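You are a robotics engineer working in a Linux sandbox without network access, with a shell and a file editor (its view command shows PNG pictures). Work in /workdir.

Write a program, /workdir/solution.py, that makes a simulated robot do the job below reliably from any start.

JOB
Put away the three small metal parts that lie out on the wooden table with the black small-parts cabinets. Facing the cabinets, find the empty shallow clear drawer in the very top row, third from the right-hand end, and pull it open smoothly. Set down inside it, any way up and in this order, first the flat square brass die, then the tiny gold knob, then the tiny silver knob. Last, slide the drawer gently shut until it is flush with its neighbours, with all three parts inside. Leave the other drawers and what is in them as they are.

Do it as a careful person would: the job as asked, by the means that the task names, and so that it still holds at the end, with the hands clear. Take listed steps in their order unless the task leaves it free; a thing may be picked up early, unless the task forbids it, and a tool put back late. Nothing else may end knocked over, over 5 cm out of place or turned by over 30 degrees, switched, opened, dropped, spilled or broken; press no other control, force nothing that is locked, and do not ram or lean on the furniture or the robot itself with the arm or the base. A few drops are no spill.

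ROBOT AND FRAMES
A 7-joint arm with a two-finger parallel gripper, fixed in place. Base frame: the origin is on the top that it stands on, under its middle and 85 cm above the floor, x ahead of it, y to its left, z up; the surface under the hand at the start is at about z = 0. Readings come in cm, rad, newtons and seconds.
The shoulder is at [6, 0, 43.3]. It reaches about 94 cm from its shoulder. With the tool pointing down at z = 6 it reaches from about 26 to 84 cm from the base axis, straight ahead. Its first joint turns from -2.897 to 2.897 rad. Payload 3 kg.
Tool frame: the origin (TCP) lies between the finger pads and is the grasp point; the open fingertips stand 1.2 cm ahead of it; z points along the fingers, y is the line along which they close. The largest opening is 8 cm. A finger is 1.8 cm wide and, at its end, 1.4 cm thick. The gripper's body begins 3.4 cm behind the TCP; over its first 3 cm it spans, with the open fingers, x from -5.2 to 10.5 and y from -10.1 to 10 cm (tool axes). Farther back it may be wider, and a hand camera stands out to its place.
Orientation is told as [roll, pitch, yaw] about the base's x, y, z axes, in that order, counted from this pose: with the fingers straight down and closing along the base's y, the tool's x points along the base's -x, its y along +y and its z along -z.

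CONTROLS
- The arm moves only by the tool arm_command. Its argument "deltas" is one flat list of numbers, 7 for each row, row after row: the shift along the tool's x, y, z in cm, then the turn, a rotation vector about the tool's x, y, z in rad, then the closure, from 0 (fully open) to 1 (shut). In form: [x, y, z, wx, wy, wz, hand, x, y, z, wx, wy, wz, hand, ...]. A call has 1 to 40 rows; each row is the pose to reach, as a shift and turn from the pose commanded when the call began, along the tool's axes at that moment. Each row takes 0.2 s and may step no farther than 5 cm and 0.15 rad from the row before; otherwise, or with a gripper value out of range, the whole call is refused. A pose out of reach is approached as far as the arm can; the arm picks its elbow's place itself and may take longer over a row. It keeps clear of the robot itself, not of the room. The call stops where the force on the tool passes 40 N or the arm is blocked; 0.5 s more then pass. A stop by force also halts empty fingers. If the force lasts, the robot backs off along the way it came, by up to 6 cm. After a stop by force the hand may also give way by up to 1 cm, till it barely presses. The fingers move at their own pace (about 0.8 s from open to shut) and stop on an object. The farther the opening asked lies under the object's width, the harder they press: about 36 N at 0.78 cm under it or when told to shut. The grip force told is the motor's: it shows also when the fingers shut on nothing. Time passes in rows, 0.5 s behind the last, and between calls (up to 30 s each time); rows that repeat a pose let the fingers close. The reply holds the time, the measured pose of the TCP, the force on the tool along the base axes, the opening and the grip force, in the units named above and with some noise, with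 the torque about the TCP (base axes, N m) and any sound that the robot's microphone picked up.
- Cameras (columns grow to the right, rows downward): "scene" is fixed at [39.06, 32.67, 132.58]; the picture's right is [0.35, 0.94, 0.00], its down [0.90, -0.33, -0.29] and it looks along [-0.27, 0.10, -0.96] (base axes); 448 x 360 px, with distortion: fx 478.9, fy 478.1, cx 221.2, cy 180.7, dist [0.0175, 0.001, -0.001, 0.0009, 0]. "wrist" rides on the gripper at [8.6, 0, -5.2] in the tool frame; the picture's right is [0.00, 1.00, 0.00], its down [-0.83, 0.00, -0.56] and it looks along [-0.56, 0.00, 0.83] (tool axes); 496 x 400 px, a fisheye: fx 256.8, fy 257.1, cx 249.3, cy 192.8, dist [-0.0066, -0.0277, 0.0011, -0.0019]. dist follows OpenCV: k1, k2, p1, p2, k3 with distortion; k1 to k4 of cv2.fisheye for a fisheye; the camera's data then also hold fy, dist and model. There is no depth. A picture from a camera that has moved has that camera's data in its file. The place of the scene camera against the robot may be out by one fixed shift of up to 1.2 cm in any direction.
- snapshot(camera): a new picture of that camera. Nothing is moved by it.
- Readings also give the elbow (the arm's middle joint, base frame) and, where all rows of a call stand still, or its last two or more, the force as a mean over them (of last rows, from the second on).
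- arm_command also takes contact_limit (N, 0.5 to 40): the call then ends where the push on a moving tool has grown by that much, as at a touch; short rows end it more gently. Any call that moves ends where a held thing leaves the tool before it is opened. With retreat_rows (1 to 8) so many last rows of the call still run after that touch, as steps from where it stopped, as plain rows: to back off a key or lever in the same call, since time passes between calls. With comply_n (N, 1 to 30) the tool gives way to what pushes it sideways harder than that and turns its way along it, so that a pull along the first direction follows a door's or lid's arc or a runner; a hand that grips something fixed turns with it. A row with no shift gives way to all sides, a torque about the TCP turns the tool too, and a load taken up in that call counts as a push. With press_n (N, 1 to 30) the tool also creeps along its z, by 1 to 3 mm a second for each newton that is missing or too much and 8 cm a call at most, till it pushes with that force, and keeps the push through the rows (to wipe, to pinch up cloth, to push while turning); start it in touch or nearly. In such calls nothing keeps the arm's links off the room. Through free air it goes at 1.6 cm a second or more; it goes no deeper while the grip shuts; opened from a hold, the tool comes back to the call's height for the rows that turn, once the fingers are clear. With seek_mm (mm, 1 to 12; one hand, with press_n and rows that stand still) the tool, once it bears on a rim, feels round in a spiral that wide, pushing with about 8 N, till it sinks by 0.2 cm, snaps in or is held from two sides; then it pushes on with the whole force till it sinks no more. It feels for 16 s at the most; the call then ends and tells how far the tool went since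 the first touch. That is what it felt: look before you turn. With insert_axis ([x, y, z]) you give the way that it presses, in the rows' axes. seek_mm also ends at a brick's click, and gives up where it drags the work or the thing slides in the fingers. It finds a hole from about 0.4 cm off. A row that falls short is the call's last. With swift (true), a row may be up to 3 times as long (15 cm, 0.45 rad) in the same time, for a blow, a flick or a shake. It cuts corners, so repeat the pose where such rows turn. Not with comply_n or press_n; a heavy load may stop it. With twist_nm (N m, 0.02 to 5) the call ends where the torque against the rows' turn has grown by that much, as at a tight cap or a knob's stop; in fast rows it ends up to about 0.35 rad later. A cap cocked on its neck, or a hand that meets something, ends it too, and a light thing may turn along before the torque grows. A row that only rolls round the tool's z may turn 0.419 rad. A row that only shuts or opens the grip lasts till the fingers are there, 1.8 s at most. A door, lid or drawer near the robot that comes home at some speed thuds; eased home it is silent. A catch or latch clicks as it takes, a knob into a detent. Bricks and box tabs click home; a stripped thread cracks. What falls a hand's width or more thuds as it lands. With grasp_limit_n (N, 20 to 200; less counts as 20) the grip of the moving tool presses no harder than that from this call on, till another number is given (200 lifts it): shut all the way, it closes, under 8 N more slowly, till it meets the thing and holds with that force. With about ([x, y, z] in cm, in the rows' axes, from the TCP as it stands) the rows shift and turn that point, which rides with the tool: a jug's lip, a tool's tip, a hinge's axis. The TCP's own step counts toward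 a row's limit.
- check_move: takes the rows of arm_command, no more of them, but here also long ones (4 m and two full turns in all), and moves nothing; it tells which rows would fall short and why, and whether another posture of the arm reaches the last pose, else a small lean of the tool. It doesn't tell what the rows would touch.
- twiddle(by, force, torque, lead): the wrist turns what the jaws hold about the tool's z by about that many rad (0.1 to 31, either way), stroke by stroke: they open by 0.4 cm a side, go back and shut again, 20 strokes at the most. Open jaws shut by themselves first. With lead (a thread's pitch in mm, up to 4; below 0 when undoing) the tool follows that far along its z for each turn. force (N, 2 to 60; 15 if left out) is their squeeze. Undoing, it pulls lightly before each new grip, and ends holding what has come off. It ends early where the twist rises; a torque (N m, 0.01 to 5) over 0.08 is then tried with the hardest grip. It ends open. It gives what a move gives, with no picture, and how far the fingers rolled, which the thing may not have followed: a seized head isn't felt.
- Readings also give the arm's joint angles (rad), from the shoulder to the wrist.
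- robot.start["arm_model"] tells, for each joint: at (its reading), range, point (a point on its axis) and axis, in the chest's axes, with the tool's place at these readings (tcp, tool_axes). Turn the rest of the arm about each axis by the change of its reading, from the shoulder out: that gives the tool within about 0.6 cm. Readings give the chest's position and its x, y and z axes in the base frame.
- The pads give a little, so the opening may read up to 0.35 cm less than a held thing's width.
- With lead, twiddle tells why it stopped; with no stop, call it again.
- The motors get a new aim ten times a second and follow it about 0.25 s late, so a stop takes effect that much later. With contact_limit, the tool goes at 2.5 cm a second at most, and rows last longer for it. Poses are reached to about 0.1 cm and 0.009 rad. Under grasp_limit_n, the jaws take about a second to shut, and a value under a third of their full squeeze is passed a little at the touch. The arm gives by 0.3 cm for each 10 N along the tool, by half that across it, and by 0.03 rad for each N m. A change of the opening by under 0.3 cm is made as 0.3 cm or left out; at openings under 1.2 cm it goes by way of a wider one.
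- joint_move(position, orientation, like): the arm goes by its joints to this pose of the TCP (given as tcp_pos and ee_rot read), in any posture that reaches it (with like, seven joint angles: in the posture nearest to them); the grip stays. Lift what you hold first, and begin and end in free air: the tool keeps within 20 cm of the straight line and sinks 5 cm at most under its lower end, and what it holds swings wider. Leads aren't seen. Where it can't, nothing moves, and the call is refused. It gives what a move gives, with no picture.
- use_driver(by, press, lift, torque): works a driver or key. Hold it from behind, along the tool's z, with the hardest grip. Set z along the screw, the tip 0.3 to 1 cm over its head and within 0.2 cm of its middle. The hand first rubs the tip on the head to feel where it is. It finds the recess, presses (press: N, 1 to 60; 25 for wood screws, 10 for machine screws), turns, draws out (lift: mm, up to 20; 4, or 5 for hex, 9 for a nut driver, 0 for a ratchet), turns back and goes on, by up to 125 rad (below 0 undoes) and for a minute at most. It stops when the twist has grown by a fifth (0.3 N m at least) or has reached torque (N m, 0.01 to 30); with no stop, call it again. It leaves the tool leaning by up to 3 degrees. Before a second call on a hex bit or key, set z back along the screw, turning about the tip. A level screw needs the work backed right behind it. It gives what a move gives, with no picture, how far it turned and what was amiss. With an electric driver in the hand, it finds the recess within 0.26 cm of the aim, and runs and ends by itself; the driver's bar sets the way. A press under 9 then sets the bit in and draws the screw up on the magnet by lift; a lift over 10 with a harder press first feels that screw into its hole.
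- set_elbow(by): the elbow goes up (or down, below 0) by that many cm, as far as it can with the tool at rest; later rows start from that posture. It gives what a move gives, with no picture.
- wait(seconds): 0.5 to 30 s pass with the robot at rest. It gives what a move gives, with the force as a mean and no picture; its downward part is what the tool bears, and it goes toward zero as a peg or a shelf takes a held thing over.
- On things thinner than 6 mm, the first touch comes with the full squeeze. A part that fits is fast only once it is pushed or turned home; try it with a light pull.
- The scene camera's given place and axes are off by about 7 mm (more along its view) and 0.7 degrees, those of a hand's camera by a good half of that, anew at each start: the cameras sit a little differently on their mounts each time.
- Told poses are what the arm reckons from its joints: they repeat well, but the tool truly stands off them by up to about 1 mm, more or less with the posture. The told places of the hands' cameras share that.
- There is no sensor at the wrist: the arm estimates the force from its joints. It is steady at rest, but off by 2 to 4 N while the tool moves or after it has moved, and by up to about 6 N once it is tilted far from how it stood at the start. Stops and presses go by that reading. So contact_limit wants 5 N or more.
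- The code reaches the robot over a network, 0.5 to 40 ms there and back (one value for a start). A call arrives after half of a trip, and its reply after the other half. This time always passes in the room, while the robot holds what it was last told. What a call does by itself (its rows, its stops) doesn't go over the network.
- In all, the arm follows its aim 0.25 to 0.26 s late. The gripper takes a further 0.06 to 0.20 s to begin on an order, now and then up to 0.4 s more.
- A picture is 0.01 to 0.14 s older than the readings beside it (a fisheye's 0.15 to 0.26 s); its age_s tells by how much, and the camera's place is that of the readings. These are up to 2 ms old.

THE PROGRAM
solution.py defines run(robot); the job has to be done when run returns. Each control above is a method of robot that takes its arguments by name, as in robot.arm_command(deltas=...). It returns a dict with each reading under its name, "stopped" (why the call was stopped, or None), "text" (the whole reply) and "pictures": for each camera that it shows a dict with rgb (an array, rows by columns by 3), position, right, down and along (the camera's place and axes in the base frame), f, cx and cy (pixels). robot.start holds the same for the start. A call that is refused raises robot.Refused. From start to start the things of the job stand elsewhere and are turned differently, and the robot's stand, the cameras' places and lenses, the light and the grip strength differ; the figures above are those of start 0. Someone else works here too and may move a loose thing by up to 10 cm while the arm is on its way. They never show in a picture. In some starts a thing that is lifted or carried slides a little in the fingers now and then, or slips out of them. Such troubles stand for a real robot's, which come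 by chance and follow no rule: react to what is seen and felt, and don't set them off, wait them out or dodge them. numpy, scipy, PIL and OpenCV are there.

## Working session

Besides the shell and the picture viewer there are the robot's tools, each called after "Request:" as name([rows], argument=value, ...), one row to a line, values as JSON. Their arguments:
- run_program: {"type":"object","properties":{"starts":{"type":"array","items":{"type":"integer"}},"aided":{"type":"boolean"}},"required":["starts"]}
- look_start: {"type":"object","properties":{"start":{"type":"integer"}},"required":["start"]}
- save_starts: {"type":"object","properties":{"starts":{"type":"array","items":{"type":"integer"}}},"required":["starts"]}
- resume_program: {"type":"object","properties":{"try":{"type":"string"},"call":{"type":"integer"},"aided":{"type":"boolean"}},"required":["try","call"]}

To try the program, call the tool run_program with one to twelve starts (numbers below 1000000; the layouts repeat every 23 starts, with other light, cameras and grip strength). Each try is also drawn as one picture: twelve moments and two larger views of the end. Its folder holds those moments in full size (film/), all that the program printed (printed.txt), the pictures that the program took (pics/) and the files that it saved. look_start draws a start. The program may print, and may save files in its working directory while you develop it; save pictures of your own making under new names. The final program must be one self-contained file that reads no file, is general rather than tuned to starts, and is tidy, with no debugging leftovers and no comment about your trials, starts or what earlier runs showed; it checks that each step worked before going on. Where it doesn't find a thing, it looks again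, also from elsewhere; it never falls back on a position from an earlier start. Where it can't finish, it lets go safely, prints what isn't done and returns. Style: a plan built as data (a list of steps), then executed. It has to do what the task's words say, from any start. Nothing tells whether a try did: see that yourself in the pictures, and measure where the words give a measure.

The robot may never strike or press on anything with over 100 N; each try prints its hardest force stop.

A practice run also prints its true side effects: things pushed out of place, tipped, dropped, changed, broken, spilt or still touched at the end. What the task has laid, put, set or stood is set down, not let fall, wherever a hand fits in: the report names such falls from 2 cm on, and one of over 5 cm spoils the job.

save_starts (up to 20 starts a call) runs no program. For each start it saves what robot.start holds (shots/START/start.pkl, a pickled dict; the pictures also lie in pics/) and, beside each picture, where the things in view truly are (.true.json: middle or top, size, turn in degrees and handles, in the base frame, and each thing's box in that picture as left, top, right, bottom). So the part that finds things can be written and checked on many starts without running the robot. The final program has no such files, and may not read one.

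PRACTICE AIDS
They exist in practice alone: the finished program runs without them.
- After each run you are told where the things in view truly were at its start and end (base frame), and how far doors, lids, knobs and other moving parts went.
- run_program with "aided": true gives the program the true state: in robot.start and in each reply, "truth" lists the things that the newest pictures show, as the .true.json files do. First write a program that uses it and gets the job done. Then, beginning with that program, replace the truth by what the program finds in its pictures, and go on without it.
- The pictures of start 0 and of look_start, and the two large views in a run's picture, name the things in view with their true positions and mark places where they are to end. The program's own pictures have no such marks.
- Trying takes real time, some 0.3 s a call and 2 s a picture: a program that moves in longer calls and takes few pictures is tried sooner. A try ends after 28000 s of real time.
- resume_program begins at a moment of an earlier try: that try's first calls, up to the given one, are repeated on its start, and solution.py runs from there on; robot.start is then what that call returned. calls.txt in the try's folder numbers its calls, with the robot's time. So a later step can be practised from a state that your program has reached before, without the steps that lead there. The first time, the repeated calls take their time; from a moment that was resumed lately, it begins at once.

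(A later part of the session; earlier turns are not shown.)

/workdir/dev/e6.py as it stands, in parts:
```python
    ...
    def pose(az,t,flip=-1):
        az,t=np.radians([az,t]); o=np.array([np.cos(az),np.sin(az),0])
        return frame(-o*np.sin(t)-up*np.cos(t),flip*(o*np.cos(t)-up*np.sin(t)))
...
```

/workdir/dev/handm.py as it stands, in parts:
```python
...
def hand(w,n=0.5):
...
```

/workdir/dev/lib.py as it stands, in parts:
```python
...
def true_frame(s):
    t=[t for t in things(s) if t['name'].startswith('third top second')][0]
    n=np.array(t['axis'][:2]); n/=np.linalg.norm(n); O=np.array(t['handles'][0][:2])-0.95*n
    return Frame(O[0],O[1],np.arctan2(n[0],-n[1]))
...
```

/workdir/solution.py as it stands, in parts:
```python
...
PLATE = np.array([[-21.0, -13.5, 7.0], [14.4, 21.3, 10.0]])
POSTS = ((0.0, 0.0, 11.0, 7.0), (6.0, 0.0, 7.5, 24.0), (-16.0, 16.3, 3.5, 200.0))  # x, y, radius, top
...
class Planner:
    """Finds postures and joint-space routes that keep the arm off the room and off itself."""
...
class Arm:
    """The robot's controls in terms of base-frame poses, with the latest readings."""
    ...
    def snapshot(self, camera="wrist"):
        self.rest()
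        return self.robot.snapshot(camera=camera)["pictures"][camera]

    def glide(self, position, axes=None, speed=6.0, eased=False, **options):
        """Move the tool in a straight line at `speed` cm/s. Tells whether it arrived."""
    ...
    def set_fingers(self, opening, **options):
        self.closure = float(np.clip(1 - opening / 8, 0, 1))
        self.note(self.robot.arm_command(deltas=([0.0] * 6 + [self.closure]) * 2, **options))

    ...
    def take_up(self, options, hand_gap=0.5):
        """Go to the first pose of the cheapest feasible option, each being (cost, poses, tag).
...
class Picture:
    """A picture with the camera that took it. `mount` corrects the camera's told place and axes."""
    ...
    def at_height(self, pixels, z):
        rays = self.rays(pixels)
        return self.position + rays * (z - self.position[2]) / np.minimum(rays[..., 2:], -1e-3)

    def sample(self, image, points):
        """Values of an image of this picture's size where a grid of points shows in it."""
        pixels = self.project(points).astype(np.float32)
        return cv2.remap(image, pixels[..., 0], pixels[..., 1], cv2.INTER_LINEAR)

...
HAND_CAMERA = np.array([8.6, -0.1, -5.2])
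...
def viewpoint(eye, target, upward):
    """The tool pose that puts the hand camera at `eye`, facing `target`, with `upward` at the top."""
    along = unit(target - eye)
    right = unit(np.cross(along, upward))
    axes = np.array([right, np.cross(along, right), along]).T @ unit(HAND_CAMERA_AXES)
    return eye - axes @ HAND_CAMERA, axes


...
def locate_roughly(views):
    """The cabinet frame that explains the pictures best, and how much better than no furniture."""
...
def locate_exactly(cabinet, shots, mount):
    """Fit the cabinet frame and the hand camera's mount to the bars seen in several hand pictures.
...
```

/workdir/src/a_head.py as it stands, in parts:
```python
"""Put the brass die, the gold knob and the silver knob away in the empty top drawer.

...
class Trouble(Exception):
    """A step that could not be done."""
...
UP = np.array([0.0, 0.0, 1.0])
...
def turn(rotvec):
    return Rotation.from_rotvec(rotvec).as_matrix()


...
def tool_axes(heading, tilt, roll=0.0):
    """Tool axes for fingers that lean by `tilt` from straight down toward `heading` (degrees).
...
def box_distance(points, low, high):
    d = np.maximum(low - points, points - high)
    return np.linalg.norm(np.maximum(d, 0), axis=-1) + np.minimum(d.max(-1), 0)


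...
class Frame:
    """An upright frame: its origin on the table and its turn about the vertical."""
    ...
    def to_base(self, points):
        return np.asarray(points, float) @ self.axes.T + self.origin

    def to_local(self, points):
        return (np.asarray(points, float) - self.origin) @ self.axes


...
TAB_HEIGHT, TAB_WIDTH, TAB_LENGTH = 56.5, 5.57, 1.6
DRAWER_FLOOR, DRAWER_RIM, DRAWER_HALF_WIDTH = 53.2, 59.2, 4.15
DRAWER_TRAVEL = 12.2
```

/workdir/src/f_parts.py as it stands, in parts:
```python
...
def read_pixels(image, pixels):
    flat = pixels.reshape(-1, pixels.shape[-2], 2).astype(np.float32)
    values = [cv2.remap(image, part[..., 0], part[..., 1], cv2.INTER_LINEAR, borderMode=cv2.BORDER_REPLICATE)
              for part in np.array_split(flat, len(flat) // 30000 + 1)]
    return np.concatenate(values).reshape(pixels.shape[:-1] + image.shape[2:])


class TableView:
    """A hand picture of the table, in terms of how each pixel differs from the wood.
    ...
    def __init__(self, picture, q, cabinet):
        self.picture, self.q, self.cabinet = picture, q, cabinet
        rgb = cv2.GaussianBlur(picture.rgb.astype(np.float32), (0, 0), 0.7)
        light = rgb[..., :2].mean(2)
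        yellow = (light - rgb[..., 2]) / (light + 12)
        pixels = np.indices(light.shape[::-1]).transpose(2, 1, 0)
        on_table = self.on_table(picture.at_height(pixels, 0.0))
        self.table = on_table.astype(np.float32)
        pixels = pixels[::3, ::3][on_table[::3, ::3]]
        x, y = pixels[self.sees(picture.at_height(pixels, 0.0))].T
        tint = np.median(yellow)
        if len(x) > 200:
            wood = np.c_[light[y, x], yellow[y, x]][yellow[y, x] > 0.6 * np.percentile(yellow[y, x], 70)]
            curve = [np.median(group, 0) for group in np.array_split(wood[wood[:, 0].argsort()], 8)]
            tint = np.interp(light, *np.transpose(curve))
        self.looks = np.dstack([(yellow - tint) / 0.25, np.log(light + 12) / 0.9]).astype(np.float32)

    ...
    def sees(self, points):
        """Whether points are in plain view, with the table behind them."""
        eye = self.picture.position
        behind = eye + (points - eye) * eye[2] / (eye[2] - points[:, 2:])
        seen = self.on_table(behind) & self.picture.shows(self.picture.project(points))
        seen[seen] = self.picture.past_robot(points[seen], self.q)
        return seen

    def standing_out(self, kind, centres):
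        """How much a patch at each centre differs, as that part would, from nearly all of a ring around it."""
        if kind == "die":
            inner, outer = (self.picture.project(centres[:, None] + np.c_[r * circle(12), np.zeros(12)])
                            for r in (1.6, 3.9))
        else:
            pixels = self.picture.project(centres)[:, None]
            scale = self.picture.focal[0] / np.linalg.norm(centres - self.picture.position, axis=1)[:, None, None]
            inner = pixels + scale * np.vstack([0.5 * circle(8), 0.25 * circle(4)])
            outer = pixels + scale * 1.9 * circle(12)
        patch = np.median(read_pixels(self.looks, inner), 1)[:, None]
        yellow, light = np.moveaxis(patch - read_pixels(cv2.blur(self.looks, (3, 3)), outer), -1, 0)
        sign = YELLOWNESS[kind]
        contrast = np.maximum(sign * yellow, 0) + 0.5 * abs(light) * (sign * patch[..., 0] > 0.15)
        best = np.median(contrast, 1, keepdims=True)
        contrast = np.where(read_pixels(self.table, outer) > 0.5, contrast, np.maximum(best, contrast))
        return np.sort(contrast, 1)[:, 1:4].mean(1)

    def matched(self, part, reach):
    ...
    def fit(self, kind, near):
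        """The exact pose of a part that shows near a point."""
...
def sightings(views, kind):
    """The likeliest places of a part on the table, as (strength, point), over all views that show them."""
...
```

```bash
cd /workdir && python3 - <<'E'
p='src/f_parts.py'; s=open(p).read()
a=s.index("        pixels = np.indices(light.shape"); b=s.index("        tint = np.median(yellow)")
s=s[:a]+'''        pixels = np.indices(light.shape[::-1]).T[::2, ::2]
        table = self.sees(picture.at_height(pixels.reshape(-1, 2), 0.0)).reshape(pixels.shape[:2])
        self.table = cv2.resize(table.astype(np.float32), light.shape[::-1])
        x, y = pixels[table].T
'''+s[b:]
s=s.replace('''        best = np.median(contrast, 1, keepdims=True)
        contrast = np.where(read_pixels(self.table, outer) > 0.5, contrast, np.maximum(best, contrast))
        return np.sort(contrast, 1)[:, 1:4].mean(1)
''','''        backed = read_pixels(self.table, outer) > 0.5
        lowest = np.sort(np.where(backed, contrast, 9), 1)
        return np.where(backed.sum(1) > 8, lowest[:, 1:4].mean(1), lowest[:, :3].mean(1) * (backed.sum(1) > 4))

    def bare(self, points):
        """Whether the table is bare wood at all of these points that are in view."""
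        points = points[self.sees(points)]
        return not len(points) or self.picture.sample(self.looks, points[None])[0, :, 0].min() > -0.25
''')
s+='''

def spot(views, kind, ignored, least):
    """The best-supported pose of a part in these views, leaving out the (point, radius) in `ignored`."""
    best = None
    for strength, point in sightings(views, kind):
        showing = [view for view in views if view.sees(point[None])[0]]
        if strength < least or not showing or any(np.linalg.norm((point - p)[:2]) < r for p, r in ignored):
            continue
        part = max((view.fit(kind, point) for view in showing), key=lambda part: part.score)
        if strength * part.score > least:
            least, best = strength * part.score, part
    return best
'''
open(p,'w').write(s)
p='src/a_head.py'; s=open(p).read()
s=s.replace("DRAWER_TRAVEL = 12.2","DRAWER_TRAVEL = 12.25")
open(p,'w').write(s)
E
cat > src/g_grasp.py <<'E'


# ---------------------------------------------------------------- grasps

FINGER_TIP, FINGER_HALF = 1.2, 0.9
APPROACH_OPENING = {"die": 6.2, "gold": 3.8, "silver": 3.8}
HELD_WIDTH = {"die": (3.5, 4.4), "gold": (1.0, 2.4), "silver": (1.0, 2.4)}

Grasp = collections.namedtuple("Grasp", "heading tilt")


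def shell(*sections):
    """Points on a solid that runs through rectangles given as (z, x from, x to, y from, y to)."""
    points = []
    for a, b in zip(sections, sections[1:]):
        for z, x0, x1, y0, y1 in np.linspace(a, b, int(abs(a[0] - b[0]) / 0.5) + 2):
            points += [(x, y, z) for x in (x0, x1) for y in np.linspace(y0, y1, int((y1 - y0) / 0.6) + 2)]
            points += [(x, y, z) for y in (y0, y1) for x in np.linspace(x0, x1, int((x1 - x0) / 0.6) + 2)]
    return np.array(points)


FINGER = shell((1.2, -0.9, 0.9, 0, 1.3), (-0.8, -0.9, 0.9, 0, 1.5), (-2.4, -1.05, 1.05, 0.5, 2.5),
               (-3.7, -1.05, 1.05, 0.5, 2.6))
HAND_BODY = np.vstack([
    shell((-3.6, -1.9, 1.9, -9.5, 9.4), (-4.5, -2.05, 2.05, -10.1, 10), (-10.4, -3.0, 3.0, -9.6, 9.0)),
    shell((-4.5, -5.25, -2.8, -1.6, 1.6), (-8, -5.25, -2.8, -1.6, 1.6)),
    shell((0, -1.35, 1.35, -1.55, 1.35), (-2.6, -1.35, 1.35, -1.55, 1.35)) @ turn([0, 0.593, 0]) + HAND_CAMERA])


def hand_gap(position, axes, opening, cabinet, others):
    """The least gap between the hand and the stand, the cabinets, the table or other parts."""
    finger = FINGER + (0, opening / 2, 0)
    points = np.vstack([HAND_BODY, finger, finger * (1, -1, 1)]) @ axes.T + position
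    gaps = [box_distance(points, *PLATE), points[:len(HAND_BODY), 2] + 0.3, -cabinet.to_local(points)[:, 1]]
    gaps += [np.maximum(np.hypot(points[:, 0] - x, points[:, 1] - y) - radius, points[:, 2] - top)
             for x, y, radius, top in POSTS]
    gaps += [np.linalg.norm(points - part.centre, axis=1) - (2.9 if part.kind == "die" else 1.2) for part in others]
    return min(gap.min() for gap in gaps)


def grasp_pose(part, grasp, floor):
    """The tool pose for taking a part, with the fingertips no lower than `floor`.

    Parts are taken near the fingertips, so that they reach down to the drawer's floor.
    """
    axes = tool_axes(*grasp)
    tilt = np.radians(grasp.tilt)
    ahead = turn(np.radians(grasp.heading) * UP)[:, 0]
    lowest = floor + FINGER_TIP * np.cos(tilt) + FINGER_HALF * np.sin(tilt)
    if part.kind == "die":
        position = part.centre - 2.0 * np.sin(tilt) * ahead
        return np.r_[position[:2], lowest + 0.25 * (grasp.tilt < 10)], axes
    position = part.centre - 0.5 * axes[:, 2]
    return np.r_[position[:2], max(position[2], lowest)], axes


def grasp_options(part, cabinet, others):
    """Ways to take a part, as (cost, poses from the look to the lift, grasp)."""
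    inward = np.degrees(np.arctan2(-part.centre[1], 6 - part.centre[0]))
    if part.kind == "die":
        headings, tilts = part.angle + np.arange(0, 360, 90), {33: 0, 20: 0.4, 45: 0.4, 0: 0.9}
    elif part.angle is None:
        headings, tilts = inward + np.arange(0, 360, 22.5), {0: 0, 18: 0.3, 33: 0.6, 48: 0.9}
    else:
        headings, tilts = part.angle + np.arange(0, 360, 90), {0: 0, 18: 0.3, 33: 0.6, 48: 0.9}
    options = []
    for heading, (tilt, cost) in itertools.product(headings, tilts.items()):
        grasp = Grasp(heading, tilt)
        position, axes = grasp_pose(part, grasp, 0.25)
        above = position - 7 * axes[:, 2] + 2.5 * np.sin(np.radians(tilt)) * UP
        gap = min(hand_gap(p, axes, APPROACH_OPENING[part.kind], cabinet, others)
                  for p in np.linspace(position, above, 3))
        if gap > 0.5:
            twist = 1 - np.cos(np.radians(heading - inward))
            options.append((cost + 0.2 * twist + 0.5 * max(2 - gap, 0), [(above, axes), (position, axes)], grasp))
    return options
E
cat > src/h_job.py <<'E'


# ---------------------------------------------------------------- the job

RIGHT, INWARD = np.array([1.0, 0, 0]), np.array([0, 1.0, 0])

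# Places of the hand camera in the cabinet frame: eye, target, and what may be at the picture's top.
FRONT_VIEWS = [((14, -22, 55), (5, 0, 42), (UP, UP - RIGHT)),
               ((14, -24, 40), (4, 0, 34), (-RIGHT, RIGHT, UP - RIGHT))]
TABLE_VIEWS = [((12, -17, 38), (9, -7, 8), (-RIGHT, -RIGHT - INWARD, INWARD)),
               ((8, -27, 36), (6, -25, 0), (-INWARD, -INWARD - RIGHT, RIGHT - INWARD)),
               ((20, -32, 30), (11, -30, 0), (-RIGHT, -RIGHT - INWARD, INWARD - RIGHT))]
SPARE_VIEWS = [((14, -38, 34), (14, -32, 0), (INWARD, RIGHT, INWARD - RIGHT)),
               ((-6, -30, 30), (-14, -28, 0), (-RIGHT, INWARD, -INWARD)),
               ((-16, -16, 34), (-24, -12, 0), (-RIGHT, -INWARD, INWARD))]
STRADDLE = 6.8
DRAWER_SPOTS = {"die": 5.3, "gold": 10.4, "silver": 8.4}
NAMES = {"die": "brass die", "gold": "gold knob", "silver": "silver knob"}


class Job:
    def __init__(self, robot):
        self.robot = robot
        self.arm = Arm(robot)
        self.cabinet = None
        self.mount = np.zeros(6)
        self.shots = []        # hand pictures that show the drawers' fronts
        self.seen = {}         # where the parts on the table were last seen
        self.front_touch = None
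        self.grasp = None

    # ----- looking

    def use_frame(self, cabinet):
        self.cabinet = self.arm.planner.cabinet = cabinet

    def look_from(self, eye, target, tops):
        """A hand picture and the posture that it was taken in, or None if the place is out of reach."""
        frame = self.cabinet
        options = [(0.4 * i, [viewpoint(frame.to_base(eye), frame.to_base(target), frame.axes @ top)], None)
                   for i, top in enumerate(tops)]
        if self.arm.take_up(options, self.arm.planner.margin):
            return self.arm.snapshot(), self.arm.q
        return None

    def table_view(self, shot, q):
        return TableView(Picture(shot, self.mount), q, self.cabinet)

    def refit(self):
        cabinet, mount, agreeing = locate_exactly(self.cabinet, self.shots, self.mount)
        print("refit", cabinet.pose, mount, agreeing)  # DEBUG
        if agreeing >= 40:
            self.use_frame(cabinet)
            self.mount = mount
        return agreeing >= 40

    def find_cabinets(self):
        arm = self.arm
        views = [(Picture(self.robot.start["pictures"][camera]), arm.q) for camera in ("scene", "wrist")]
        for swing in (0.7, -1.4, None):
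            cabinet, gain = locate_roughly(views)
            if gain > 0.15:
                break
            if swing is None:
                raise Trouble("the cabinets are not in sight")
            arm.glide(arm.position + 3 * UP, turn(swing * UP) @ arm.axes, contact_limit=10)
            views = [(Picture(arm.snapshot(camera)), arm.q) for camera in ("scene", "wrist")]
        arm.planner = Planner(cabinet)
        self.use_frame(cabinet)
        arm.set_fingers(8)
        for place in FRONT_VIEWS:
            look = self.look_from(*place)
            if look:
                self.shots.append(look[0])
                views.append((Picture(look[0]), look[1]))
                self.use_frame(locate_roughly(views[1:])[0])
                arm.planner.margin = 2.5
        if not self.shots:
            raise Trouble("the cabinets' front cannot be looked at")

    def survey(self):
        """Look the table over; the same pictures fix the cabinets' place and the camera's mount."""
        looks = []
        for count, place in enumerate(TABLE_VIEWS + SPARE_VIEWS, 1):
            look = self.look_from(*place)
            if look:
                looks.append(look)
                self.shots.append(look[0])
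            if count >= len(TABLE_VIEWS) and looks and self.refit():
                break
        else:
            raise Trouble("the grid of drawers is not recognised")
        views = [self.table_view(*look) for look in looks]
        for kind in NAMES:
            part = spot(views, kind, self.taken_places(kind), 0.3)
            if part:
                self.seen[kind] = part
        for kind in NAMES:
            if kind not in self.seen:
                self.search(kind)
        print("seen", self.seen)  # DEBUG

    def taken_places(self, kind):
        return [(part.centre, 3.3 if other == "die" else 1.4) for other, part in self.seen.items()
                if other != kind and (other == "die" or kind == "die" or other == "gold")]

    def search(self, kind, rejected=()):
        """Look for a part from one place after another, also under the rim of the robot's stand."""
        base = self.cabinet.to_local(np.zeros(3))
        low = [(base + eye, base + target, (-RIGHT, RIGHT, -INWARD))
               for eye, target in (((40, 2, 19), (15, 0, 0)), ((34, 16, 15), (8, 12, 0)))]
        self.arm.set_fingers(8)
        views = []
        places = TABLE_VIEWS[1:] + low + SPARE_VIEWS + TABLE_VIEWS[:1]
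        for place in places:
            look = self.look_from(*place)
            if look:
                views.append(self.table_view(*look))
                part = spot(views[-1:], kind, self.taken_places(kind) + list(rejected), 0.35)
                if part:
                    break
        else:
            part = spot(views, kind, self.taken_places(kind) + list(rejected), 0.15) if views else None
        if part:
            self.seen[kind] = part
        return part

    # ----- the drawer

    def front_pose(self, pitch, out):
        """The fingertips astride the tab and touching the front of a drawer that stands `out` cm out."""
        angle = np.radians(pitch)
        reach = FINGER_TIP * np.cos(angle) + FINGER_HALF * np.sin(angle)
        height = TAB_HEIGHT + 0.6 * np.sin(angle)
        return self.cabinet.to_base([0, -reach - out, height]), tool_axes(self.cabinet.heading + 90, 90 - pitch)

    def face_drawer(self, begin, end, pitches):
        """Stand before the drawer's front so that it can be slid from `begin` to `end`. Gives the pitch."""
        options = []
        for pitch in pitches:
            (first, axes), (last, _) = self.front_pose(pitch, begin), self.front_pose(pitch, end)
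            poses = [(p, axes) for p in (first - 6.5 * axes[:, 2], first, last, last - 6.5 * axes[:, 2])]
            options.append((0.015 * abs(pitch - 20), poses, pitch))
        reached = self.arm.take_up(options)
        if not reached:
            raise Trouble("the drawer is out of reach")
        return reached[1]

    def feel_front(self, pitch):
        """Creep on until the drawer's front stops the fingertips. Gives how far out it stands."""
        arm = self.arm
        for _ in range(3):
            arm.glide(*self.front_pose(pitch, -0.7), speed=0.4, contact_limit=7)
            out = (self.front_pose(pitch, 0)[0] - arm.position) @ self.cabinet.axes[:, 1]
            print("feel", out, arm.stopped, arm.force)  # DEBUG
            if arm.stopped and out < 0.45:
                break
        return out

    def open_drawer(self):
        arm = self.arm
        pitch = self.face_drawer(0, DRAWER_TRAVEL, (20, 30, 45, 55))
        self.shots.append(arm.snapshot())
        self.refit()
        arm.closure = 1 - STRADDLE / 8
        arm.glide(*self.front_pose(pitch, 2.4))
        if not arm.glide(*self.front_pose(pitch, 0.55), speed=2, contact_limit=8):
            raise Trouble("the fingers do not fit round the drawer's tab")
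        out = self.feel_front(pitch)
        if abs(out) > 0.6:
            raise Trouble("the drawer's front is not where it was seen")
        self.use_frame(Frame(*self.cabinet.to_base(-out * INWARD)[:2], self.cabinet.pose[2]))
        arm.glide(*self.front_pose(pitch, 0.2), speed=1)
        arm.set_fingers(0, grasp_limit_n=40)
        print("tab", arm.width, arm.force @ self.cabinet.axes, self.cabinet.to_local(arm.position))  # DEBUG
        if abs(arm.width - TAB_WIDTH) > 0.45:
            raise Trouble("the drawer's tab is not in the grip")
        arm.planner.drawer_out = True
        pulled = arm.glide(*self.front_pose(pitch, DRAWER_TRAVEL + 0.2), speed=3.5, eased=True)
        print("pulled", arm.width, arm.force @ self.cabinet.axes, self.cabinet.to_local(arm.position))  # DEBUG
        if not pulled or abs(arm.width - TAB_WIDTH) > 0.45:
            raise Trouble("the drawer did not come out")
        arm.set_fingers(STRADDLE)
        arm.glide(arm.position - 6.5 * arm.axes[:, 2], eased=True)

    def shut_drawer(self):
        arm = self.arm
        arm.set_fingers(STRADDLE)
        pitch = self.face_drawer(DRAWER_TRAVEL, 0, (20, 30, 45, 55))
        arm.glide(*self.front_pose(pitch, DRAWER_TRAVEL + 2.4))
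        arm.glide(*self.front_pose(pitch, DRAWER_TRAVEL + 0.3), speed=2, contact_limit=10)
        arm.glide(*self.front_pose(pitch, 0.6), speed=3, eased=True)
        out = self.feel_front(pitch)
        arm.glide(*self.front_pose(pitch, max(out, 0) + 2.2), speed=3)
        arm.glide(arm.position - 5 * arm.axes[:, 2])
        if out > 0.2:
            raise Trouble("the drawer stands out by %.1f cm" % out)
        arm.planner.drawer_out = False

    # ----- the parts

    def holds(self, kind):
        low, high = HELD_WIDTH[kind]
        return low < self.arm.width < high

    def pick_up(self, kind, rejected):
        """Go to the part, look at it closely and lift it. Tells whether it is in the hand."""
        arm = self.arm
        arm.set_fingers(8)
        part = self.seen.pop(kind)
        for _ in range(4):
            reached = arm.take_up(grasp_options(part, self.cabinet, self.seen.values()))
            if not reached:
                raise Trouble("the %s is out of reach" % NAMES[kind])
            (above, _), (planned, _) = reached[0]
            grasp, expected = reached[1], part
            view = self.table_view(arm.snapshot(), arm.q)
            part = spot([view], kind, self.taken_places(kind), 0.3)
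            print("close", grasp, part)  # DEBUG
            if part is None:
                rejected.append((expected.centre, 1.5))
                return False
            if (part.angle is None) != (expected.angle is None):
                continue
            twist = 0 if part.angle is None else (part.angle - expected.angle + 45) % 90 - 45
            if np.linalg.norm(part.centre - expected.centre) < 1.3 and abs(twist) < 12:
                break
        else:
            return False
        self.grasp = grasp = grasp._replace(heading=grasp.heading + twist)
        sweep = part.centre * (1, 1, 0) + np.outer([-3.5, -2.9, 2.9, 3.5], tool_axes(*grasp)[:, 1])
        position, axes = grasp_pose(part, grasp, 0.25 if view.bare(sweep) else 0.45)
        back = above - planned
        arm.closure = 1 - APPROACH_OPENING[kind] / 8
        arm.glide(position + 0.4 * back, axes, eased=True)
        if arm.glide(position, axes, speed=2, contact_limit=8):
            arm.set_fingers(0, grasp_limit_n=200)
        print("grip", arm.width, arm.stopped, arm.position, position)  # DEBUG
        if not self.holds(kind):
            arm.set_fingers(APPROACH_OPENING[kind])
        arm.glide(position + back, axes, eased=True)
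        print("lift", arm.width, arm.stopped)  # DEBUG
        return arm.closure == 1 and self.holds(kind)

    def drop_off_options(self, kind):
        """Poses above and in the drawer. The die lies across it, and the fingers close along it."""
        depth, options = DRAWER_SPOTS[kind], []
        if kind == "die":
            side = 1.8 * np.sin(np.radians(self.grasp.tilt))
            ways = [(0, 180, 4, (-side, -depth, 56.4)), (0.2, 0, -4, (side, -depth, 56.4))]
        else:
            ways = [(0, 270, 0, (0, -depth, 55.8)), (0.8, 90, 0, (0, -depth, 56.1))]
        for cost, heading, roll, place in ways:
            position, axes = self.cabinet.to_base(place), tool_axes(self.cabinet.heading + heading, 0, roll)
            options.append((cost, [(position + 9 * UP, axes), (position, axes)], None))
        return options

    def set_down(self, kind):
        """Carry the part to the drawer and set it down there. Tells whether it got there in the grip."""
        arm = self.arm
        arm.planner.carrying = True
        reached = arm.take_up(self.drop_off_options(kind))
        arm.planner.carrying = False
        print("carried", arm.width, arm.stopped)  # DEBUG
        if not self.holds(kind):
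            return False
        if not reached:
            raise Trouble("there is no way to carry the %s to the drawer" % NAMES[kind])
        (above, axes), (position, _) = reached[0]
        if arm.glide(position + 3 * UP, axes, speed=2.5, contact_limit=7):
            arm.glide(position, axes, speed=0.8, contact_limit=6)
        print("down", self.cabinet.to_local(arm.position), arm.width, arm.stopped, arm.force)  # DEBUG
        inside = arm.position[2] < DRAWER_RIM - 0.5
        if inside:
            arm.set_fingers(max(arm.width + 0.7, 2.1))
        arm.glide(above, axes, eased=True)
        return inside

    def put_away(self, kind):
        rejected = []
        for _ in range(7):
            if kind not in self.seen and not self.search(kind, rejected):
                raise Trouble("the %s is nowhere in sight" % NAMES[kind])
            if self.pick_up(kind, rejected) and self.set_down(kind):
                self.arm.snapshot()  # DEBUG
                return
        raise Trouble("the %s could not be got into the drawer" % NAMES[kind])

    def let_go(self):
        pass


PLAN = [
    ("find the cabinets", Job.find_cabinets, ()),
    ("look the table over", Job.survey, ()),
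    ("pull the drawer open", Job.open_drawer, ()),
    ("put the brass die into the drawer", Job.put_away, ("die",)),
    ("put the gold knob into the drawer", Job.put_away, ("gold",)),
    ("put the silver knob into the drawer", Job.put_away, ("silver",)),
    ("slide the drawer shut", Job.shut_drawer, ()),
]


def run(robot):
    job = Job(robot)
    for done, (_, step, arguments) in enumerate(PLAN):
        try:
            step(job, *arguments)
        except (Trouble, robot.Refused) as trouble:
            job.let_go()
            print("Stopped: %s. Not done: %s." % (trouble, "; ".join(name for name, *_ in PLAN[done:])))
            return
    print("The three parts are in the drawer, and it is shut.")
E
cat > dev/mk.sh <<'E'
#!/bin/bash
# debug build: prints go to log.txt
cd /workdir
( cat src/*.py; cat dev/dbg.py ) > solution.py
python3 -m py_compile solution.py
E
cat > dev/dbg.py <<'E'


np.set_printoptions(precision=2, suppress=True, linewidth=200)
_print = print
_log = []
def print(*a):
    _log.append(" ".join(str(x) for x in a))
    open("log.txt", "w").write("\n".join(_log) + "\n")
    if _log[-1].startswith(("Stopped", "The three")): _print(_log[-1])
_snap = Arm.snapshot
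def _snapshot(self, camera="wrist"):
    import pickle
    shot = _snap(self, camera)
    _shots.append((shot, self.q, self.width, len(_log)))
    pickle.dump(_shots, open("shots.pkl", "wb"))
    return shot
_shots = []
Arm.snapshot = _snapshot
_note = Arm.note
def _note2(self, reply):
    _note(self, reply)
    if self.stopped: print("  !", reply.get("clock"), self.stopped, self.position, self.width)
    if "heard" in reply.get("text", "") or "sound" in reply.get("text", ""): print("  ~", reply.get("clock"), [l for l in reply["text"].split("\n") if "heard" in l or "sound" in l])
Arm.note = _note2
E
chmod +x dev/mk.sh && dev/mk.sh && python3 - <<'E'
import sys; sys.path.insert(0,'/workdir/dev')
from lib import *
F=true_frame(3)
for h,r in((180,4),(0,-4)):
    R=tool_axes(h,0,r); print(R[:,1],R[:,0], 'end toward cabinet z:', (R@[0,10,-3.5])[[1,2]],(R@[0,-10,-3.5])[[1,2]])
print(HAND_BODY[-60:].min(0),HAND_BODY[-60:].max(0))
E
```

```text
[0.   1.   0.07] [-1.  0.  0.] end toward cabinet z: [9.73 4.19] [-10.22   2.79]
[-0.   -1.   -0.07] [ 1. -0.  0.] end toward cabinet z: [-10.22   2.79] [9.73 4.19]
[ 8.45 -1.65 -8.11] [11.17  1.25 -5.88]
```

```bash
cd /workdir; ls; ls src dev; wc -l src/*.py; cat dev/mk.sh dev/dbg.py; cat src/a_head.py src/b_arm.py
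```

```text
__pycache__
dev
pics
runs
shots
solution.py
src
start0
tools_show.py
dev:
base.py
cam.py
data.py
dbg.py
e1.py
e2.py
e3.py
e4.py
e5.py
e6.py
e7.py
fit1.py
fit2.py
handm.py
kin.py
lib.py
mk.sh
parts.pkl
sheet.py
x_survey.py

src:
a_head.py
b_arm.py
c_plan.py
d_cam.py
e_cabinet.py
f_parts.py
g_grasp.py
h_job.py
   96 src/a_head.py
   84 src/b_arm.py
  216 src/c_plan.py
   92 src/d_cam.py
  118 src/e_cabinet.py
  172 src/f_parts.py
   76 src/g_grasp.py
  313 src/h_job.py
 1167 total
#!/bin/bash
# debug build: prints go to log.txt
cd /workdir
( cat src/*.py; cat dev/dbg.py ) > solution.py
python3 -m py_compile solution.py


np.set_printoptions(precision=2, suppress=True, linewidth=200)
_print = print
_log = []
def print(*a):
    _log.append(" ".join(str(x) for x in a))
    open("log.txt", "w").write("\n".join(_log) + "\n")
    if _log[-1].startswith(("Stopped", "The three")): _print(_log[-1])
_snap = Arm.snapshot
def _snapshot(self, camera="wrist"):
    import pickle
    shot = _snap(self, camera)
    _shots.append((shot, self.q, self.width, len(_log)))
    pickle.dump(_shots, open("shots.pkl", "wb"))
    return shot
_shots = []
Arm.snapshot = _snapshot
_note = Arm.note
def _note2(self, reply):
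    _note(self, reply)
    if self.stopped: print("  !", reply.get("clock"), self.stopped, self.position, self.width)
    if "heard" in reply.get("text", "") or "sound" in reply.get("text", ""): print("  ~", reply.get("clock"), [l for l in reply["text"].split("\n") if "heard" in l or "sound" in l])
Arm.note = _note2
"""Put the brass die, the gold knob and the silver knob away in the empty top drawer.

Lengths are in cm. The cabinet frame has its origin on the table under the middle of the
drawer's front, X to the right of someone facing the cabinets, Y into them and Z up.
"""
import collections
import itertools

import cv2
import numpy as np
from scipy import ndimage
from scipy.optimize import least_squares, minimize
from scipy.sparse.csgraph import dijkstra
from scipy.spatial.transform import Rotation


class Trouble(Exception):
    """A step that could not be done."""


# ---------------------------------------------------------------- geometry

UP = np.array([0.0, 0.0, 1.0])
TOOL_DOWN = np.diag([-1.0, 1.0, -1.0])


def unit(v):
    v = np.asarray(v, float)
    return v / np.linalg.norm(v, axis=-1, keepdims=True)


def turn(rotvec):
    return Rotation.from_rotvec(rotvec).as_matrix()


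def rotvec_of(matrices):
    flat = Rotation.from_matrix(matrices.reshape(-1, 3, 3)).as_rotvec()
    return flat.reshape(matrices.shape[:-1])


def tool_axes(heading, tilt, roll=0.0):
    """Tool axes for fingers that lean by `tilt` from straight down toward `heading` (degrees).

    The hand camera is on the side of `heading`. `roll` lifts one end of the hand's body.
    """
    h, t, r = np.radians([heading, tilt, roll])
    return turn([0, 0, h + np.pi]) @ turn([r, 0, 0]) @ turn([0, t, 0]) @ TOOL_DOWN


def box_distance(points, low, high):
    d = np.maximum(low - points, points - high)
    return np.linalg.norm(np.maximum(d, 0), axis=-1) + np.minimum(d.max(-1), 0)


def box_entry(origin, rays, low, high):
    """Distance along each ray to the box (inf for a miss) and the axis of the face it meets."""
    with np.errstate(divide="ignore", invalid="ignore"):
        a, b = (low - origin) / rays, (high - origin) / rays
    near = np.minimum(a, b)
    enter, leave = near.max(-1), np.maximum(a, b).min(-1)
    return np.where((enter < leave) & (enter > 0), enter, np.inf), near.argmax(-1)


class Frame:
    """An upright frame: its origin on the table and its turn about the vertical."""

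    def __init__(self, x, y, yaw):
        self.pose = np.array([x, y, yaw], float)
        self.origin = np.array([x, y, 0.0])
        self.axes = turn([0, 0, yaw])
        self.heading = np.degrees(yaw)

    def to_base(self, points):
        return np.asarray(points, float) @ self.axes.T + self.origin

    def to_local(self, points):
        return (np.asarray(points, float) - self.origin) @ self.axes


# ---------------------------------------------------------------- the furniture (cabinet frame)

CABINET_TOP = 60.05
CABINETS = np.array([[[-15.0, 0, 0], [25.0, 15.5, CABINET_TOP]],
                     [[-60.0, 0, 0], [-20.0, 15.5, CABINET_TOP]]])
TABLE = np.array([[-68.0, -43.0, -5.0], [31.8, 17.0, 0.0]])
SURROUNDINGS = np.array([[[-200, 16.0, -90], [200, 60, 250]],      # wall
                         [[34.0, -32, -90], [90, 20, 20]],         # machine beside the table
                         [[-200, -200, -90], [-76, 20, 250]]])     # shelving
BAR_DEPTH = 0.27
UPRIGHT_BARS = (-4.85, 4.85, 14.55)
LEVEL_BARS = (52.4, 45.05, 37.8, 30.0, 22.2, 14.85, 7.5)
COLUMNS = (-9.7, 0.0, 9.7, 19.4)
ROWS = (56.2, 48.9, 41.6, 34.3, 26.2, 18.9, 11.6, 4.3)
TAB_HEIGHT, TAB_WIDTH, TAB_LENGTH = 56.5, 5.57, 1.6
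DRAWER_FLOOR, DRAWER_RIM, DRAWER_HALF_WIDTH = 53.2, 59.2, 4.15
DRAWER_TRAVEL = 12.25


# ---------------------------------------------------------------- the arm (base frame)

JOINT_AXES = np.array([[0, 0, 1.0], [0, 1, 0]] * 4)[:7]
JOINT_POINTS = np.array([[6, 0, 43.3], [6, 0, 43.3], [6, 0, 74.9], [14.25, 0, 74.9],
                         [6, 0, 113.3], [6, 0, 113.3], [-2.8, 0, 113.3]])
HOME_TCP = np.array([-2.8, 0, 133.99])
JOINT_LOW = np.array([-2.862, -1.728, -2.862, 0.105, -2.862, -0.576, -3.648])
JOINT_HIGH = np.array([2.862, 1.728, 2.862, 3.037, 2.862, 3.124, 2.077])
PLATE = np.array([[-21.0, -13.5, 7.0], [14.4, 21.3, 10.0]])
POSTS = ((0.0, 0.0, 11.0, 7.0), (6.0, 0.0, 7.5, 24.0), (-16.0, 16.3, 3.5, 200.0))  # x, y, radius, top

# Link, centre (with all joints at zero) and radius of the balls that cover the arm and the hand.
BALLS = np.array([
    (0, 6, 0, 27, 6.5), (0, 6, -3, 35, 6.5), (0, 6, -7.5, 43.3, 6.3),
    (1, 6, 0, 43.3, 6.5), (1, 6, 7.5, 43.3, 6.3), (1, 6, 3.5, 52, 6.5), (1, 6, 0, 60, 6.3),
    (2, 6, 0, 66, 6.3), (2, 10, 3, 71, 6.5), (2, 14.25, 5.8, 74.9, 6.3),
    (3, 14.25, -5.8, 74.9, 6.3), (3, 14.25, 0, 74.9, 6), (3, 10, -3, 79, 6.5), (3, 6, 0, 84, 6.3),
    (4, 6, 0, 90, 6.3), (4, 6, 3, 95, 5.5), (4, 6, 8, 100, 3.8), (4, 6, 9, 106, 4),
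    (4, 6, 8.3, 113.3, 5.3), (4, 6, 4, 113.3, 5.2),
    (5, 6, -0.5, 113.3, 5.2), (5, 1.6, 0, 113.3, 5.5), (5, -2.8, 0, 109.5, 5.2), (5, -2.8, 0, 115, 5),
    (6, -2.8, 0, 119.5, 4.8)]
    + [(6, *(HOME_TCP + (x, y, z)), r) for x, y, z, r in (
        (0, -8, -6, 3.2), (0, -4, -6, 3.2), (0, 0, -6, 3.2), (0, 4, -6, 3.2), (0, 8, -6, 3.2),
        (0, -7, -11, 4), (0, 0, -9.5, 3.8), (0, 7, -9, 3.5), (-3.8, 0, -6.2, 2.7),
        (9.3, 0, -6.3, 2.4), (5.5, 0, -8.5, 2.2), (0, -4.7, -0.6, 2.1), (0, 4.7, -0.6, 2.1), (0, 0, 0, 2.5))])
BALL_LINK = BALLS[:, 0].astype(int)
BALL_RADIUS = BALLS[:, 4]
ARM_BALLS = np.arange(len(BALLS)) < 25


def link_poses(q):
    """Rotation and shift of each link, for any stack of postures."""
    q = np.asarray(q, float)
    shape = q.shape[:-1]
    rot, shift = np.broadcast_to(np.eye(3), shape + (3, 3)), np.zeros(shape + (3,))
    rots, shifts = [], []
    for i, point in enumerate(JOINT_POINTS):
        a, b, k = (2, 0, 1) if i % 2 else (0, 1, 2)
        joint = np.zeros(shape + (3, 3))
        joint[..., a, a] = joint[..., b, b] = np.cos(q[..., i])
        joint[..., b, a] = np.sin(q[..., i])
        joint[..., a, b] = -joint[..., b, a]
        joint[..., k, k] = 1
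        turned = rot @ joint
        rot, shift = turned, shift + rot @ point - turned @ point
        rots.append(rot)
        shifts.append(shift)
    return np.stack(rots, -3), np.stack(shifts, -2)


def tool_pose(q):
    rots, shifts = link_poses(q)
    return rots[..., 6, :, :] @ HOME_TCP + shifts[..., 6, :], rots[..., 6, :, :]


def ball_centres(q):
    rots, shifts = link_poses(q)
    return (rots[..., BALL_LINK, :, :] @ BALLS[:, 1:4, None])[..., 0] + shifts[..., BALL_LINK, :]


def solve_postures(position, axes, seeds, rounds=40, margin=0.03):
    """Least-change joint angles for a tool pose from each seed, and which of them reach it."""
    q = np.array(seeds, float).reshape(-1, 7)
    low, high = JOINT_LOW + margin, JOINT_HIGH - margin
    for done in range(rounds + 1):
        rots, shifts = link_poses(q)
        tcp = rots[:, 6] @ HOME_TCP + shifts[:, 6]
        miss = np.hstack([(position - tcp) / 25, rotvec_of(axes @ rots[:, 6].transpose(0, 2, 1))])
        error = np.linalg.norm(miss, axis=1)
        if done == rounds or error.max() < 2e-4:
            break
        axis = (rots @ JOINT_AXES[..., None])[..., 0]
        point = (rots @ JOINT_POINTS[..., None])[..., 0] + shifts
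        jacobian = np.concatenate([np.cross(axis, tcp[:, None] - point) / 25, axis], 2)
        free = np.ones_like(q)
        for _ in range(2):
            j = jacobian * free[..., None]
            step = (j @ np.linalg.solve(j.transpose(0, 2, 1) @ j + 2e-3 * np.eye(6), miss[..., None]))[..., 0]
            free = free * ~(((q <= low) & (step < 0)) | ((q >= high) & (step > 0)))
        step *= np.minimum(1, 0.5 / (abs(step).max(1, keepdims=True) + 1e-9))
        q = np.clip(q + step, low, high)
    return q, error < 2e-3
```

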